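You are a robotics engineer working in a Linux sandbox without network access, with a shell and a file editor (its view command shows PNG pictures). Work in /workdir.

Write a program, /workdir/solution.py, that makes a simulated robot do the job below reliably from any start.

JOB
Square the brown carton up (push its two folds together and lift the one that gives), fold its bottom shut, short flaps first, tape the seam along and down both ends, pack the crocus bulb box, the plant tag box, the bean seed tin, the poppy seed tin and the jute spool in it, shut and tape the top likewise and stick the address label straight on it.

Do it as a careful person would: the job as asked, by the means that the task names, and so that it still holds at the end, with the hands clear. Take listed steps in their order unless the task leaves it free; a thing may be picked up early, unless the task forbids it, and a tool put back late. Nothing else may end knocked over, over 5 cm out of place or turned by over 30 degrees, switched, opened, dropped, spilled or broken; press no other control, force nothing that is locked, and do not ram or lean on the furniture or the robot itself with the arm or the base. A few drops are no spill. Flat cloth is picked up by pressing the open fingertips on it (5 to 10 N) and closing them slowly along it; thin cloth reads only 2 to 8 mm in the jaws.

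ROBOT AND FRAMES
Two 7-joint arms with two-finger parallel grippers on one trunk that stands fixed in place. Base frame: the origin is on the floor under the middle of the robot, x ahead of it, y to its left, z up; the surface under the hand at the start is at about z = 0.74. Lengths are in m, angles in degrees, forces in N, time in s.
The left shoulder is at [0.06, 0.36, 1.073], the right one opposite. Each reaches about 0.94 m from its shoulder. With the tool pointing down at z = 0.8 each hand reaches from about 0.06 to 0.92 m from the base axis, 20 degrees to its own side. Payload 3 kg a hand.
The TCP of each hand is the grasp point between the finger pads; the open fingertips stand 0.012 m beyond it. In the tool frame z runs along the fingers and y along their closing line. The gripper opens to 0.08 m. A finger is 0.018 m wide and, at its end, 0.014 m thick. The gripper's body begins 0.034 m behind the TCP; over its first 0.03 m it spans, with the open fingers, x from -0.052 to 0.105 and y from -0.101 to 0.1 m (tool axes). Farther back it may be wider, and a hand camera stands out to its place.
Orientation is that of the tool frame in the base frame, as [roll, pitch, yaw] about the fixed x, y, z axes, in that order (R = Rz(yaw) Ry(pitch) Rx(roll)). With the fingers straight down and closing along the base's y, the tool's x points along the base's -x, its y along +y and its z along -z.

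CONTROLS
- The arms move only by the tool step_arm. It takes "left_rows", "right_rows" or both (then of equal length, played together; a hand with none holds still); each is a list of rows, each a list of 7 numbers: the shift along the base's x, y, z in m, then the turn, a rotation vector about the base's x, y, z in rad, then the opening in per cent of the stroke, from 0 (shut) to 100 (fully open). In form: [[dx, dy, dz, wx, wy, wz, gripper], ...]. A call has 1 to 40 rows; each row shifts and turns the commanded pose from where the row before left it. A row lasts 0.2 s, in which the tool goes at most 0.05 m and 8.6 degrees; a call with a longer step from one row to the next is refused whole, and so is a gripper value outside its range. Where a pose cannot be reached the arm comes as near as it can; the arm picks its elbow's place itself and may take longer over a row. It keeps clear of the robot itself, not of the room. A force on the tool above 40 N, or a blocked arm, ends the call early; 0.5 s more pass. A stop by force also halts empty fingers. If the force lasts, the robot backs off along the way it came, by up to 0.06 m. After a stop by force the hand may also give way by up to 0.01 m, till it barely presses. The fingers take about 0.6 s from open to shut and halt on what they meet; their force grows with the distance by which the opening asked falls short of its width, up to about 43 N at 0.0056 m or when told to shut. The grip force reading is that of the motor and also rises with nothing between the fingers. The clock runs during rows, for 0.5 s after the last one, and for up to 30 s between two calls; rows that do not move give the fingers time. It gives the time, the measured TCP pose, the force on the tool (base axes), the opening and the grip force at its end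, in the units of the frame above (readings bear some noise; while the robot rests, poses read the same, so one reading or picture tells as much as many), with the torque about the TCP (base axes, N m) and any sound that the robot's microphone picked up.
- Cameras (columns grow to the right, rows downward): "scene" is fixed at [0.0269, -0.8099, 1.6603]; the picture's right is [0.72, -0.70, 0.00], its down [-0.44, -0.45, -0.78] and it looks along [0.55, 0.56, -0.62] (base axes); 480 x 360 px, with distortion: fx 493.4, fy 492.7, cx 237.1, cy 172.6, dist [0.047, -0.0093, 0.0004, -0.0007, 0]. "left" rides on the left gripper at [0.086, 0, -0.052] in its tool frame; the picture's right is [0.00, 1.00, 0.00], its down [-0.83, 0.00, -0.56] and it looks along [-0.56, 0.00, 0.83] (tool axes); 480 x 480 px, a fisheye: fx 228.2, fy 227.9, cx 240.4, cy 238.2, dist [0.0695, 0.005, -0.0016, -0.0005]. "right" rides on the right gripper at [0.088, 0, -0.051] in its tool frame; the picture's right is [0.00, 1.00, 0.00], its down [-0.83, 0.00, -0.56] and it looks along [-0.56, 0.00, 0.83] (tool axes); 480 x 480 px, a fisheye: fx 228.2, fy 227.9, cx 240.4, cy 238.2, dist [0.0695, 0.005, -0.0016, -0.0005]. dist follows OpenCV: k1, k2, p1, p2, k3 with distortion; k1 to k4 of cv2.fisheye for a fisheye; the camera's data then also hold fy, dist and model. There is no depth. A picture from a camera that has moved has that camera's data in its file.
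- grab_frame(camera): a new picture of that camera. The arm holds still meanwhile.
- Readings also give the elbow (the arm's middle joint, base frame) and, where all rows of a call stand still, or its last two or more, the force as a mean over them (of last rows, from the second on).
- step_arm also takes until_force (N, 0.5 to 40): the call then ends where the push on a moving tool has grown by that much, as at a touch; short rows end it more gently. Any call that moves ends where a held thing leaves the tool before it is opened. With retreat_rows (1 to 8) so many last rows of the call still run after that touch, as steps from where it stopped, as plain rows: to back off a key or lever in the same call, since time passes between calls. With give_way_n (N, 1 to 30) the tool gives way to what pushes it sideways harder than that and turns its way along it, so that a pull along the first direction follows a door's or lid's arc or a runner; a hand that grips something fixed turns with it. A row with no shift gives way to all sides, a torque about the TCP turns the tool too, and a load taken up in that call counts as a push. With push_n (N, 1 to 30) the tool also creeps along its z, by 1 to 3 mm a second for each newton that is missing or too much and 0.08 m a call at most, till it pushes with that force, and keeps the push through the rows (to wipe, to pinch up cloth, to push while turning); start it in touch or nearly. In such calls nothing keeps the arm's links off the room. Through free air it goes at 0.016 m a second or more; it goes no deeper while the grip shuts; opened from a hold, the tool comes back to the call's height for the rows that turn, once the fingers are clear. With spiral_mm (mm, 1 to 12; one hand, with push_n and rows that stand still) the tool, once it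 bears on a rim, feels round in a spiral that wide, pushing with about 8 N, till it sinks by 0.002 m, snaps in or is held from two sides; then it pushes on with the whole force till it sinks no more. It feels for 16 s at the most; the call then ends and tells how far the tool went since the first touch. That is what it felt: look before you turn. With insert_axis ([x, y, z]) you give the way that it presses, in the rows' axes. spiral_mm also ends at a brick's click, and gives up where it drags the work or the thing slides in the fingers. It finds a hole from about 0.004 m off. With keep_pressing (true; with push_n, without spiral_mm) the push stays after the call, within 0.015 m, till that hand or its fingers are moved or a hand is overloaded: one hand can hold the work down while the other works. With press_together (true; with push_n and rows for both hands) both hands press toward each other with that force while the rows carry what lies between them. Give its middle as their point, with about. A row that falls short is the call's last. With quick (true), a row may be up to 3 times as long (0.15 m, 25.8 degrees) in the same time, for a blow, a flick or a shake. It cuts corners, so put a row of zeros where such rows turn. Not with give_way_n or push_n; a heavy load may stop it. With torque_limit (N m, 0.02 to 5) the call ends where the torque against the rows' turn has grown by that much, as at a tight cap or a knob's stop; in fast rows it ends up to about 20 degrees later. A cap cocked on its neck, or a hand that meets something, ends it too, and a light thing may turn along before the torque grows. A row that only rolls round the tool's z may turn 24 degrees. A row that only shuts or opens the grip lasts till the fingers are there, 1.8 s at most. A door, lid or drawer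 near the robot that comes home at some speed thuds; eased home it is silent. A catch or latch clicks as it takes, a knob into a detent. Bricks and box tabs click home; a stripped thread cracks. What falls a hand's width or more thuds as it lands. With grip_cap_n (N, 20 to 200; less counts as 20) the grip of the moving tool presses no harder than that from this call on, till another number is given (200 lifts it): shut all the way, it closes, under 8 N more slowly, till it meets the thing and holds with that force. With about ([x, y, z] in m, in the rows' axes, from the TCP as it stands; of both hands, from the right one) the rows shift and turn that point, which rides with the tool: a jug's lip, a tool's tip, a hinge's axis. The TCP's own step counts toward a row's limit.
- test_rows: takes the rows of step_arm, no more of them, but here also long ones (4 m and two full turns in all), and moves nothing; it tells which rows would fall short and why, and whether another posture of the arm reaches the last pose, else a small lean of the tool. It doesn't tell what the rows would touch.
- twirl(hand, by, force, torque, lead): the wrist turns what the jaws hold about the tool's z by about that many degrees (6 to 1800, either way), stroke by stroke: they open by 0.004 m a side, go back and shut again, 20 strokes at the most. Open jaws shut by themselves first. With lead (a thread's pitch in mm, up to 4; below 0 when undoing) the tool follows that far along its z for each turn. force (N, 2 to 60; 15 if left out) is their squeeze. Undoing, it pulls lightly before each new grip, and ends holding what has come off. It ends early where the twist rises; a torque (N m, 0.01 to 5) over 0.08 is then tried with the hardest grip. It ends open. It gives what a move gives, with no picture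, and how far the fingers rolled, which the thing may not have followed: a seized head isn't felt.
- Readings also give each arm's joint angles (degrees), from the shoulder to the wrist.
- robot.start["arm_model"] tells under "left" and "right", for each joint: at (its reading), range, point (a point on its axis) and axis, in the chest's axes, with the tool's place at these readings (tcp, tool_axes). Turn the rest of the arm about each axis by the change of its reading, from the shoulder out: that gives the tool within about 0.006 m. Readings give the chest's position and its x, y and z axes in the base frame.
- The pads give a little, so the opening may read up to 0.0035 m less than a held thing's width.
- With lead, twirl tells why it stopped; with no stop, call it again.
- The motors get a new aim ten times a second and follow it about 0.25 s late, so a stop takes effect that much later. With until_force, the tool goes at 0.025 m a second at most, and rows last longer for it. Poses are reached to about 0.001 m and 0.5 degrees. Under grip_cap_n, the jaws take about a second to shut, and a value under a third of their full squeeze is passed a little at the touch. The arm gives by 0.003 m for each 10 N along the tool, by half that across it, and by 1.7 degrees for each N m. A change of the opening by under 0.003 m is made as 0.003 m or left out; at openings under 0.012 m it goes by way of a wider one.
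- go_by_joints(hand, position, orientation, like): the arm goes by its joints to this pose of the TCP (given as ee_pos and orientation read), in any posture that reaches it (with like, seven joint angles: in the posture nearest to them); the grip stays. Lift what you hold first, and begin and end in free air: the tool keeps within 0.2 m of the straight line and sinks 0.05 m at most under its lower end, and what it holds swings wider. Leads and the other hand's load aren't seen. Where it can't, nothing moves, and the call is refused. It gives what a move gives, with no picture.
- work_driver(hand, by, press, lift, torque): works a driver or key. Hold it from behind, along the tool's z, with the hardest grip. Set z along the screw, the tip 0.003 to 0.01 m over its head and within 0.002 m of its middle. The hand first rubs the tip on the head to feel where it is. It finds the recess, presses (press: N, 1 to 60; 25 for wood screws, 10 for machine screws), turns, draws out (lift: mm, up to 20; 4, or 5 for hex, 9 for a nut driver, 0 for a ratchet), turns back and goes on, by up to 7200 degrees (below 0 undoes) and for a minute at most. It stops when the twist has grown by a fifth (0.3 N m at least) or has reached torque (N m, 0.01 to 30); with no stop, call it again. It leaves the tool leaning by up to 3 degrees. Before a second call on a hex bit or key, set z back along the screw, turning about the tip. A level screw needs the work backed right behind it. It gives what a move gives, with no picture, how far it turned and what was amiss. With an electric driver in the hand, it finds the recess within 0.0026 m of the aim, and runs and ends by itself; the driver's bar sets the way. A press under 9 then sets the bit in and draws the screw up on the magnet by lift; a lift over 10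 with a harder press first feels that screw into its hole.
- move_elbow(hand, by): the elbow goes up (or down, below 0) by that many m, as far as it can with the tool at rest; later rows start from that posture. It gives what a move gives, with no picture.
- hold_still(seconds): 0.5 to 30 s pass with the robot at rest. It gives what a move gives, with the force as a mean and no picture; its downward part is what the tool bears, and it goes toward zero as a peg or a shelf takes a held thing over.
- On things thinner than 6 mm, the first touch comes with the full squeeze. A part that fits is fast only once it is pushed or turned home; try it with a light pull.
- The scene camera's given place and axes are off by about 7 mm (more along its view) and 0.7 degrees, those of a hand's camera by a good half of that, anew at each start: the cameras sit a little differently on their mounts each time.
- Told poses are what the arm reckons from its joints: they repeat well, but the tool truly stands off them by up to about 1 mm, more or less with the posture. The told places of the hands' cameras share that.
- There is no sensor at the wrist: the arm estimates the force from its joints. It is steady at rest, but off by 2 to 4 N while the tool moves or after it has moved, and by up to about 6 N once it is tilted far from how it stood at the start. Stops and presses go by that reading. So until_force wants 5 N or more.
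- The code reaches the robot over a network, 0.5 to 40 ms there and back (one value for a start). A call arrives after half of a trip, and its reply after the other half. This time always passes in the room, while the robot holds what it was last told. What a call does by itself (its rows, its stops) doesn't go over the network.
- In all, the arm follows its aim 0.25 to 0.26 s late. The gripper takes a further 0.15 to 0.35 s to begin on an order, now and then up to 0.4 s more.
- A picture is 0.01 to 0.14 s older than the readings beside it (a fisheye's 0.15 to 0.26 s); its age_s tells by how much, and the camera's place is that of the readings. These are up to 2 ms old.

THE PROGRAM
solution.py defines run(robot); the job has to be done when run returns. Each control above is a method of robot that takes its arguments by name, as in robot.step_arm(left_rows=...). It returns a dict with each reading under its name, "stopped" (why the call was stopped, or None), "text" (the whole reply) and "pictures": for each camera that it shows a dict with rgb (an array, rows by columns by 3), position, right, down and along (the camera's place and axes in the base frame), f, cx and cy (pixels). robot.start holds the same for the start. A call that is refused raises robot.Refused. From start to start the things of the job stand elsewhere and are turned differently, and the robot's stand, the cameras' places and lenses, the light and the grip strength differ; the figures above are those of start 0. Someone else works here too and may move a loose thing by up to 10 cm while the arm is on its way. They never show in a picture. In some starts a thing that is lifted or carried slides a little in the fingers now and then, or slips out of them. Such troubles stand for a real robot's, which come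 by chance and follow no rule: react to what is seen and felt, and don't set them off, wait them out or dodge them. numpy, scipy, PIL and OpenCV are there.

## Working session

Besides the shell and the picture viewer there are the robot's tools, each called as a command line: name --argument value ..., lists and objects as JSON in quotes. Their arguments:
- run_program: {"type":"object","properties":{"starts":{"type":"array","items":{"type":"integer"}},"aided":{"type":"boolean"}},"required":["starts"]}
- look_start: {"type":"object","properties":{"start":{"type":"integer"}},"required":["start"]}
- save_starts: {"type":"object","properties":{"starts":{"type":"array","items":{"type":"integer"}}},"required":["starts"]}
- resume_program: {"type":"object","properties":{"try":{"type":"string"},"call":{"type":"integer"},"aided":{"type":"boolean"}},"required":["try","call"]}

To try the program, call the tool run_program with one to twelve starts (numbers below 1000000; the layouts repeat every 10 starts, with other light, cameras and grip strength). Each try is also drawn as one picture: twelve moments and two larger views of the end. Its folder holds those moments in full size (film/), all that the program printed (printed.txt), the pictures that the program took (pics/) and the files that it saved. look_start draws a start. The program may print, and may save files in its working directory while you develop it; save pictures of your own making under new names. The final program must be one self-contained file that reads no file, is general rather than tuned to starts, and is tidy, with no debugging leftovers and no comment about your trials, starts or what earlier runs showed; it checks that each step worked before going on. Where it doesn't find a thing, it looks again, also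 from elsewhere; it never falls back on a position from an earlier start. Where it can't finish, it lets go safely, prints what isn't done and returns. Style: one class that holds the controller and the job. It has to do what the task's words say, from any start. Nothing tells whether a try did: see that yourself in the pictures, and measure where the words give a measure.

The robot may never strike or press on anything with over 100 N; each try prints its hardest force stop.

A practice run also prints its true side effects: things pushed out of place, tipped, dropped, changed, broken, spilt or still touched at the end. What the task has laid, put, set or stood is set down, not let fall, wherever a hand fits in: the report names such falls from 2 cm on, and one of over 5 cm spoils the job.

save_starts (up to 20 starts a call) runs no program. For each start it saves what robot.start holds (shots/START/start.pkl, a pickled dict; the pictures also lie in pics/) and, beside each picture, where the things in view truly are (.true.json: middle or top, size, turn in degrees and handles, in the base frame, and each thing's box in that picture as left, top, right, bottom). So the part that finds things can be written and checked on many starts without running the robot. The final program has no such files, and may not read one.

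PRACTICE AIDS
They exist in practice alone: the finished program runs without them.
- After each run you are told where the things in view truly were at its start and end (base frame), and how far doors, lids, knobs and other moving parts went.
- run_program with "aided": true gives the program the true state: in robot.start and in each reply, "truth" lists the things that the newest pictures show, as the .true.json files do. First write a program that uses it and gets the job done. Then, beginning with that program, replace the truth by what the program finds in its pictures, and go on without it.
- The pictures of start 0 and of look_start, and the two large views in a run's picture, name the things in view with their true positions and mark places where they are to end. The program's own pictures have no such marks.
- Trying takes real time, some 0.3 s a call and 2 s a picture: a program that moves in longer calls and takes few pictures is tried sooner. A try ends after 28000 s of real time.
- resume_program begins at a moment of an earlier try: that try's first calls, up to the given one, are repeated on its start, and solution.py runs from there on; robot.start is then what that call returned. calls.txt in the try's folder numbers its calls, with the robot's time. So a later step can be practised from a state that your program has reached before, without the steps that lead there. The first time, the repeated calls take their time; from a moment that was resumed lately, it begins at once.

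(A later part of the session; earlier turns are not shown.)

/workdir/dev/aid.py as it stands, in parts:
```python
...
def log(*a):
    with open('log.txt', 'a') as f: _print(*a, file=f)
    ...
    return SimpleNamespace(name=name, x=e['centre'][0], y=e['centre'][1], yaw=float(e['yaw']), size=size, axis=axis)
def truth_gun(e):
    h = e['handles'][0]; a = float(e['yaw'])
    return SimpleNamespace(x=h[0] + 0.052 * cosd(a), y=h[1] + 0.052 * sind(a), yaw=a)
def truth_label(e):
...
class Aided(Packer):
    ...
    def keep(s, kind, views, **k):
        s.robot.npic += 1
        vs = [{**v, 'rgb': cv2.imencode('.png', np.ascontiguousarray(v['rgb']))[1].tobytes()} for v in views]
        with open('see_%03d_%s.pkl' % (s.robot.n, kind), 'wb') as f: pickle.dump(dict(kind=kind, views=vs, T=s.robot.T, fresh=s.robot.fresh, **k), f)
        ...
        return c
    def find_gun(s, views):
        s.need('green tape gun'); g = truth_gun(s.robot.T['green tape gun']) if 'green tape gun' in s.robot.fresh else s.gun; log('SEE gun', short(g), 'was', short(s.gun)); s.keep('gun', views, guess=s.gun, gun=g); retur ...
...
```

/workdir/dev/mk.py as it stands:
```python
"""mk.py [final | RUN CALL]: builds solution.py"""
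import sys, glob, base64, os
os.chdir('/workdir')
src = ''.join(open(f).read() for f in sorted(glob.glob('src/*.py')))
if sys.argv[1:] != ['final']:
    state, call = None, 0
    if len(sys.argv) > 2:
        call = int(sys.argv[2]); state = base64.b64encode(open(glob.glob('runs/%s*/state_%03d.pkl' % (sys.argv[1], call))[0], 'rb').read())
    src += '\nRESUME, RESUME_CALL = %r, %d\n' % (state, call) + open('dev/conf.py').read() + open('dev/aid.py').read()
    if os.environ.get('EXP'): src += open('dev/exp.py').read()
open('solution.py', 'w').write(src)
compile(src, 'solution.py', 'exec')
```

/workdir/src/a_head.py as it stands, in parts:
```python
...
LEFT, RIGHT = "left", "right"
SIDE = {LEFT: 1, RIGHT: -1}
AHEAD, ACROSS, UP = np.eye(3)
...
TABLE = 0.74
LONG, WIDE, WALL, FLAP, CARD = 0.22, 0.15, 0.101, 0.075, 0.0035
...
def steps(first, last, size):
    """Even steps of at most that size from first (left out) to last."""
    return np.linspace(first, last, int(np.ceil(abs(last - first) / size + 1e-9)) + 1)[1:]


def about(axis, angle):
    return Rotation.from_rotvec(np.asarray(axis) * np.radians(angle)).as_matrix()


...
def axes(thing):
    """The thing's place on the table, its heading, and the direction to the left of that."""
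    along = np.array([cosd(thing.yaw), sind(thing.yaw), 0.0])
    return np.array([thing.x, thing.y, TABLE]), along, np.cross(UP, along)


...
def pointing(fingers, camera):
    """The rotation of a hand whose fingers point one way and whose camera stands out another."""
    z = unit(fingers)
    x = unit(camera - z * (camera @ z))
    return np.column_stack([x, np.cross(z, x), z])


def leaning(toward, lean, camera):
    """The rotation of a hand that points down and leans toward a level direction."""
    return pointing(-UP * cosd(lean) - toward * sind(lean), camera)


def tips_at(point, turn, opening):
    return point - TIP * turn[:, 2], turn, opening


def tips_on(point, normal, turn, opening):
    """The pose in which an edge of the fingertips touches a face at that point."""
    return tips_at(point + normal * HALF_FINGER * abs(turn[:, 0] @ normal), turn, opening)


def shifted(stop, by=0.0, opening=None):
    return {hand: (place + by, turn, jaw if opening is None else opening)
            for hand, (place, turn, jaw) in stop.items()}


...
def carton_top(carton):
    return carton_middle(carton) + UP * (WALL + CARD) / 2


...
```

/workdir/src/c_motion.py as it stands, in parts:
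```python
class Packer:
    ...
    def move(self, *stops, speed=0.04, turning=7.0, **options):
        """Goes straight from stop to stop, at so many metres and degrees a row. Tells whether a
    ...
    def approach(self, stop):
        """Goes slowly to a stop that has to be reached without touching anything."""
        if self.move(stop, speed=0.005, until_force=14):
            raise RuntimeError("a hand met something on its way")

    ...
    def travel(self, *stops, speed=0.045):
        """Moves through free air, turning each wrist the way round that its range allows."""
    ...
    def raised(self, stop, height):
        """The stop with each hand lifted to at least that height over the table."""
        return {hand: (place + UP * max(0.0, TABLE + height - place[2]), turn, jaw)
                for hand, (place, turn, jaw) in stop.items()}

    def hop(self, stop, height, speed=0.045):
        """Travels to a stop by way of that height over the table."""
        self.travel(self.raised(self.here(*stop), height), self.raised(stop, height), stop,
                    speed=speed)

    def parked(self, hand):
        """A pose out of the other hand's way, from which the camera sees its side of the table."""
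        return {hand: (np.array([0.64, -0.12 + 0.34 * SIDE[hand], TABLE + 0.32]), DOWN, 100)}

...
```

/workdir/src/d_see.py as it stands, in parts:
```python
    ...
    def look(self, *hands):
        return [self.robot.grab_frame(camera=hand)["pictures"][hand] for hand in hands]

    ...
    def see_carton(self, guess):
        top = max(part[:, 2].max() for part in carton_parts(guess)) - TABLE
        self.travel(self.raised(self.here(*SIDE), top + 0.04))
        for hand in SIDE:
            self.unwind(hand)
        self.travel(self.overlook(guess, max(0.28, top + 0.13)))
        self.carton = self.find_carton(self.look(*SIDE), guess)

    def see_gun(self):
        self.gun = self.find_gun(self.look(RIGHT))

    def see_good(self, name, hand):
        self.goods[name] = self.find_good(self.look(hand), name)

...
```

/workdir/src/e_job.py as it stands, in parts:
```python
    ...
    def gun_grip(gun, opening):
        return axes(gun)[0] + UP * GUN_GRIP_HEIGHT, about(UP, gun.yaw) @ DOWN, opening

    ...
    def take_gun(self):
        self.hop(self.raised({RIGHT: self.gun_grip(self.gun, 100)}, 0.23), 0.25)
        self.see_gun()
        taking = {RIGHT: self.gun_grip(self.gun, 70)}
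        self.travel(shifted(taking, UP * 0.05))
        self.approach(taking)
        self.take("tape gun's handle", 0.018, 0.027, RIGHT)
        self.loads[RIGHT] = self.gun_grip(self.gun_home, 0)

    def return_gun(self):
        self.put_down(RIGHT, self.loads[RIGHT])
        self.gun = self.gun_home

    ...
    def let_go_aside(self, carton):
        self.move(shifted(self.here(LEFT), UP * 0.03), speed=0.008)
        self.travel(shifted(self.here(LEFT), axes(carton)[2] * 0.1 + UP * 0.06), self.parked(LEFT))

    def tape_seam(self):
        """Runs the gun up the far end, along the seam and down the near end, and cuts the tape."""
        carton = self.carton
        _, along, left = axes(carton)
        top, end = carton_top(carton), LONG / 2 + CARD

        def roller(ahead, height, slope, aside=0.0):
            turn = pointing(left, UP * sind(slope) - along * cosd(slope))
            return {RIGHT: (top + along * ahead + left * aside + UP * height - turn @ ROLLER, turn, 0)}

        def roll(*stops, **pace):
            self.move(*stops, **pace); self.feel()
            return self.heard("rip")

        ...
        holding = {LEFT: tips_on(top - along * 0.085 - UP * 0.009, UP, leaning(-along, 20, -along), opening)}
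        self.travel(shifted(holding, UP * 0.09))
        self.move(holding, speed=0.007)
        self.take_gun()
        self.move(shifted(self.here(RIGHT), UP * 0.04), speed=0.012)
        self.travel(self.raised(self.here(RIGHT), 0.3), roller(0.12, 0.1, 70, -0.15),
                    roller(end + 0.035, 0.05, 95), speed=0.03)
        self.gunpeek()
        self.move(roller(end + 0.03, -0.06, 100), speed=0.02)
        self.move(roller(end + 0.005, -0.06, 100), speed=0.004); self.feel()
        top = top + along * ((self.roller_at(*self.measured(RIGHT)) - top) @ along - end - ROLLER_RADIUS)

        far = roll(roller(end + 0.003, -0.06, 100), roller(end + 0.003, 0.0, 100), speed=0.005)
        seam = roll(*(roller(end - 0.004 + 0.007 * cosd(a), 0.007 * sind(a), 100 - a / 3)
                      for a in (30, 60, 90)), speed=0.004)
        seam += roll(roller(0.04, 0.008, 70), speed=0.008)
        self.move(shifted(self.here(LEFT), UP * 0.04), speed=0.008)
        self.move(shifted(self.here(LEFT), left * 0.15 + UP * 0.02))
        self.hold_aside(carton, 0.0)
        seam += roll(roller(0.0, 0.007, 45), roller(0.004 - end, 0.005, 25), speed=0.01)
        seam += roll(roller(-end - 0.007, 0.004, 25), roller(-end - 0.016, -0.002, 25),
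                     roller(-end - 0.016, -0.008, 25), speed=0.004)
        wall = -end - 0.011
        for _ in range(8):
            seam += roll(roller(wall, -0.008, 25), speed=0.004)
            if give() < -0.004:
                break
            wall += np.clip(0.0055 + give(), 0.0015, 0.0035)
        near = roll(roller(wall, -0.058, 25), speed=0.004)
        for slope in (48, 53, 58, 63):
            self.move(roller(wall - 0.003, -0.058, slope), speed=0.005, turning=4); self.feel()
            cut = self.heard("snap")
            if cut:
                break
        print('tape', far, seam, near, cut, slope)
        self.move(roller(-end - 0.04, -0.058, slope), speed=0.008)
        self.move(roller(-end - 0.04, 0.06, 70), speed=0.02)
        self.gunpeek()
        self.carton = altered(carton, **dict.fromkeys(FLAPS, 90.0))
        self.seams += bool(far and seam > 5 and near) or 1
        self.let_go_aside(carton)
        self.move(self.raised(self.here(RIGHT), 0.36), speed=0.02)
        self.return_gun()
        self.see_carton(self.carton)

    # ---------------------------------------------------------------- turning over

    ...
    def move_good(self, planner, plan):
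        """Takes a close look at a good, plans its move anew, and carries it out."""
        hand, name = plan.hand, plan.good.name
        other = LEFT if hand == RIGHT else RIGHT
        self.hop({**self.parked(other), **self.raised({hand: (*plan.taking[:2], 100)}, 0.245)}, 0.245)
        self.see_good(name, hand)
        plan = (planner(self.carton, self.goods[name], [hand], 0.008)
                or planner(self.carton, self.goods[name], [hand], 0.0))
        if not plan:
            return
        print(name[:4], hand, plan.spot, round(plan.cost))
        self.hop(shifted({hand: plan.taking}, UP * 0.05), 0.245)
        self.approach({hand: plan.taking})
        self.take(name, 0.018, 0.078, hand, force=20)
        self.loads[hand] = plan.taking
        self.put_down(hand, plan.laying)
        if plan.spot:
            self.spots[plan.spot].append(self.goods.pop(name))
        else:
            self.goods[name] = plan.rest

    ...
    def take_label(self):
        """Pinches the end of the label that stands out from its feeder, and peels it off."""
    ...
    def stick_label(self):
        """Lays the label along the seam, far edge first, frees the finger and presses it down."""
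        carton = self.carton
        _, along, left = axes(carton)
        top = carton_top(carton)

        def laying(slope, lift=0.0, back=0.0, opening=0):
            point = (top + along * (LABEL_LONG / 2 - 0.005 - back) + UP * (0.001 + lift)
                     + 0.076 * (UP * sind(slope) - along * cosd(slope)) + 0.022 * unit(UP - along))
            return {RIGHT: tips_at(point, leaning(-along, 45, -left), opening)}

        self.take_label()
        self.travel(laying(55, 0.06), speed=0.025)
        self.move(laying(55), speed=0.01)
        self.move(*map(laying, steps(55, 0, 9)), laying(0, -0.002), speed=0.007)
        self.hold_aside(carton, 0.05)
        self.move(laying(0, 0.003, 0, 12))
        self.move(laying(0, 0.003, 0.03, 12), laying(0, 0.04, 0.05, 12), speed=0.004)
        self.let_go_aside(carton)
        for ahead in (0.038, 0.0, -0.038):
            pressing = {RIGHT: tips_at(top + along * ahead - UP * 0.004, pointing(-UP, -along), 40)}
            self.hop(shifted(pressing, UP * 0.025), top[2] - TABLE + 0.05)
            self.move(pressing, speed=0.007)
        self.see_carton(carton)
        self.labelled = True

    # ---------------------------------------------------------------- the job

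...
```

View /workdir/v/m.png

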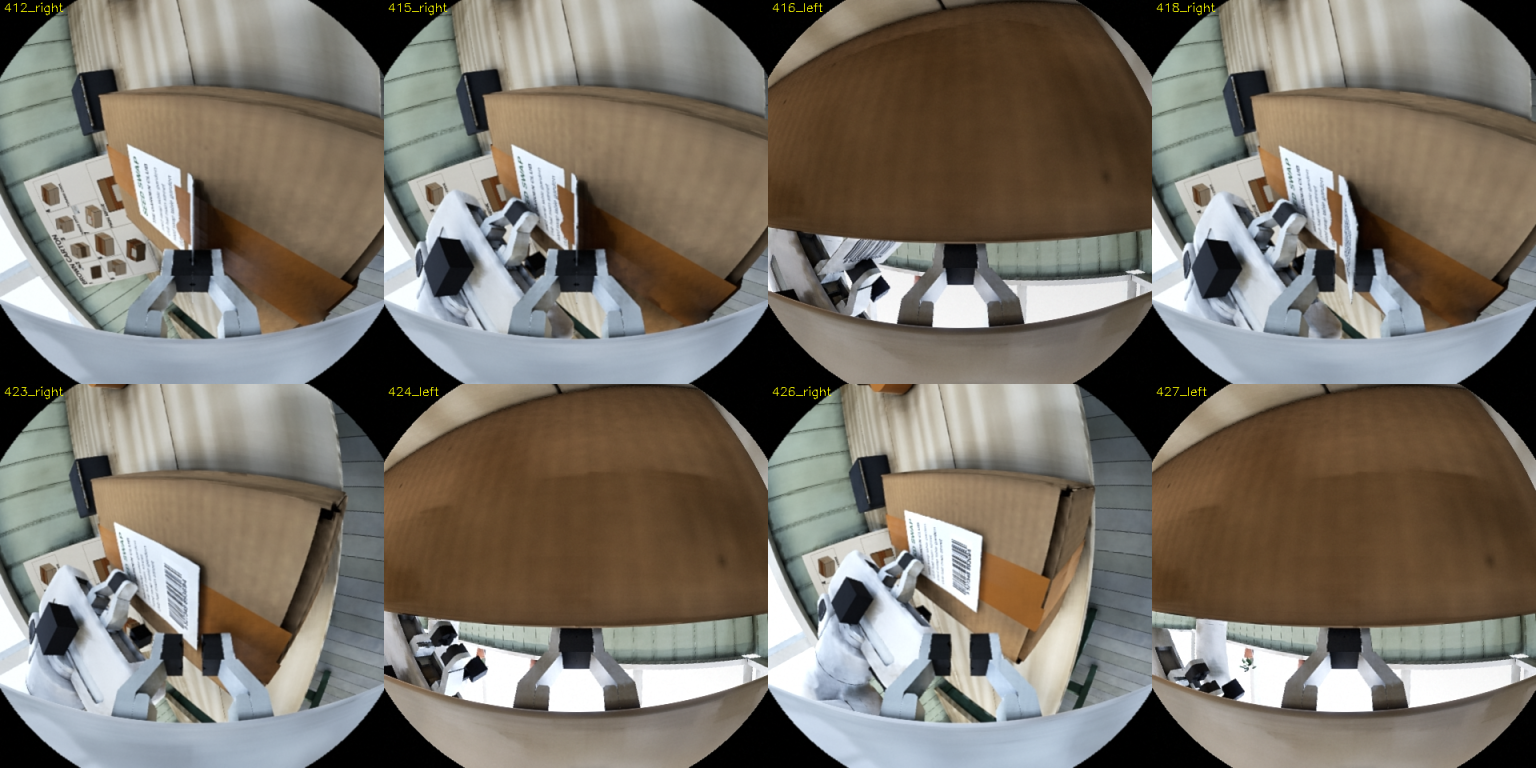

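```bash
cd /workdir
python3 - <<'EOF'
def sub(path, old, new):
    s=open(path).read(); assert s.count(old)==1, (path, old, s.count(old)); open(path,'w').write(s.replace(old,new))
A,C,D,E='src/a_head.py','src/c_motion.py','src/d_see.py','src/e_job.py'
s=open(E).read()
i=s.index('        self.take_label()\n'); j=s.index('    # ---------------------------------------------------------------- the job')
s=s[:i]+'''        aside = about(UP, -10) @ left
        pinning = {LEFT: tips_on(top + along * 0.036 + left * 0.015 - UP * 0.006, UP,
                                 leaning(aside, 42, aside), 0)}
        self.take_label()
        self.travel(laying(55, 0.06), speed=0.025)
        self.move(laying(55), speed=0.01)
        self.move(*map(laying, steps(55, 0, 9)), speed=0.007)
        self.travel(shifted(pinning, left * 0.08 + UP * 0.08), shifted(pinning, UP * 0.025))
        self.move(pinning, speed=0.006)
        self.move(laying(0, 0.003, 0, 12))
        self.move(laying(0, 0.003, 0.03, 12), laying(0, 0.04, 0.05, 12), speed=0.004)
        self.let_go_aside(carton)
        self.see_carton(carton)
        for opening, ahead in itertools.product((8, 55), (0.0, 0.04, -0.04)):
            pressing = {RIGHT: tips_at(top + along * ahead - UP * 0.004, pointing(-UP, -along), opening)}
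            self.hop({**self.parked(LEFT), **shifted(pressing, UP * 0.025)}, top[2] - TABLE + 0.04)
            self.move(pressing, speed=0.007)
        self.see_carton(carton)
        self.labelled = True

'''+s[j:]
open(E,'w').write(s)
sub(E,'''        self.hop(shifted({hand: plan.taking}, UP * 0.05), 0.245)
        self.approach({hand: plan.taking})
''','''        self.hop(shifted({hand: plan.taking}, UP * 0.05, 100), 0.245)
        self.see_good(name, hand)
        shift = axes(self.goods[name])[0] - axes(plan.good)[0]
        if np.linalg.norm(shift) > 0.01:
            return
        self.move(shifted({hand: plan.taking}, shift + UP * 0.04), speed=0.004)
        self.approach(shifted({hand: plan.taking}, shift))
''')
sub(E,'''        self.hop(self.raised({RIGHT: self.gun_grip(self.gun, 100)}, 0.23), 0.25)
        self.see_gun()
        taking = {RIGHT: self.gun_grip(self.gun, 70)}
        self.travel(shifted(taking, UP * 0.05))
        self.approach(taking)
''','''        self.hop(self.raised({RIGHT: self.gun_grip(self.gun, 100)}, 0.23), 0.25)
        self.see_gun()
        self.travel(shifted({RIGHT: self.gun_grip(self.gun, 100)}, UP * 0.07))
        self.see_gun()
        taking = {RIGHT: self.gun_grip(self.gun, 70)}
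        self.travel(shifted(taking, UP * 0.05))
        self.approach(taking)
''')
sub(E,'''        top, end = carton_top(carton), LONG / 2 + CARD
''','''        top, end, leg = carton_top(carton), LONG / 2 + CARD, 0.048 if carton.taped else 0.054
''')
s=open(E).read()
s=s.replace('end + 0.03, -0.06, 100','end + 0.03, -leg, 100').replace('end + 0.005, -0.06, 100','end + 0.005, -leg, 100').replace('end + 0.003, -0.06, 100','end + 0.003, -leg, 100').replace('wall, -0.058, 25','wall, 0.002 - leg, 25').replace('-0.058, slope','-leg, slope')
s=s.replace('''        self.return_gun()
        self.see_carton(self.carton)
''','''        self.return_gun()
        self.see_tape()
        self.see_carton(self.carton)
''')
open(E,'w').write(s)
sub(D,'''    def see_gun(self):''','''    def see_tape(self):
        _, along, left = axes(self.carton)
        top = carton_top(self.carton)
        self.hop({LEFT: (top - along * 0.15 + UP * 0.08, pointing(-UP, -along), 100),
                  RIGHT: (top + along * 0.14 - left * 0.03 + UP * 0.09, pointing(-UP, 1.5 * along - left), 100)},
                 top[2] - TABLE + 0.08)
        return self.find_tape(self.look(*SIDE))

    def see_gun(self):''')
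sub('dev/aid.py',"    def find_gun(s, views):","    def find_tape(s, views):\n        s.keep('tape', views, carton=s.carton)\n    def find_gun(s, views):")
sub('dev/aid.py',"def truth_gun(e):\n","def truth_gun(e):\n    if e['tilt'] > 20: log('   GUN TILTED', e['centre'], e['tilt'], e['yaw'], e['handles'])\n")
EOF
python3 dev/mk.py
```

```text
(no output)
```

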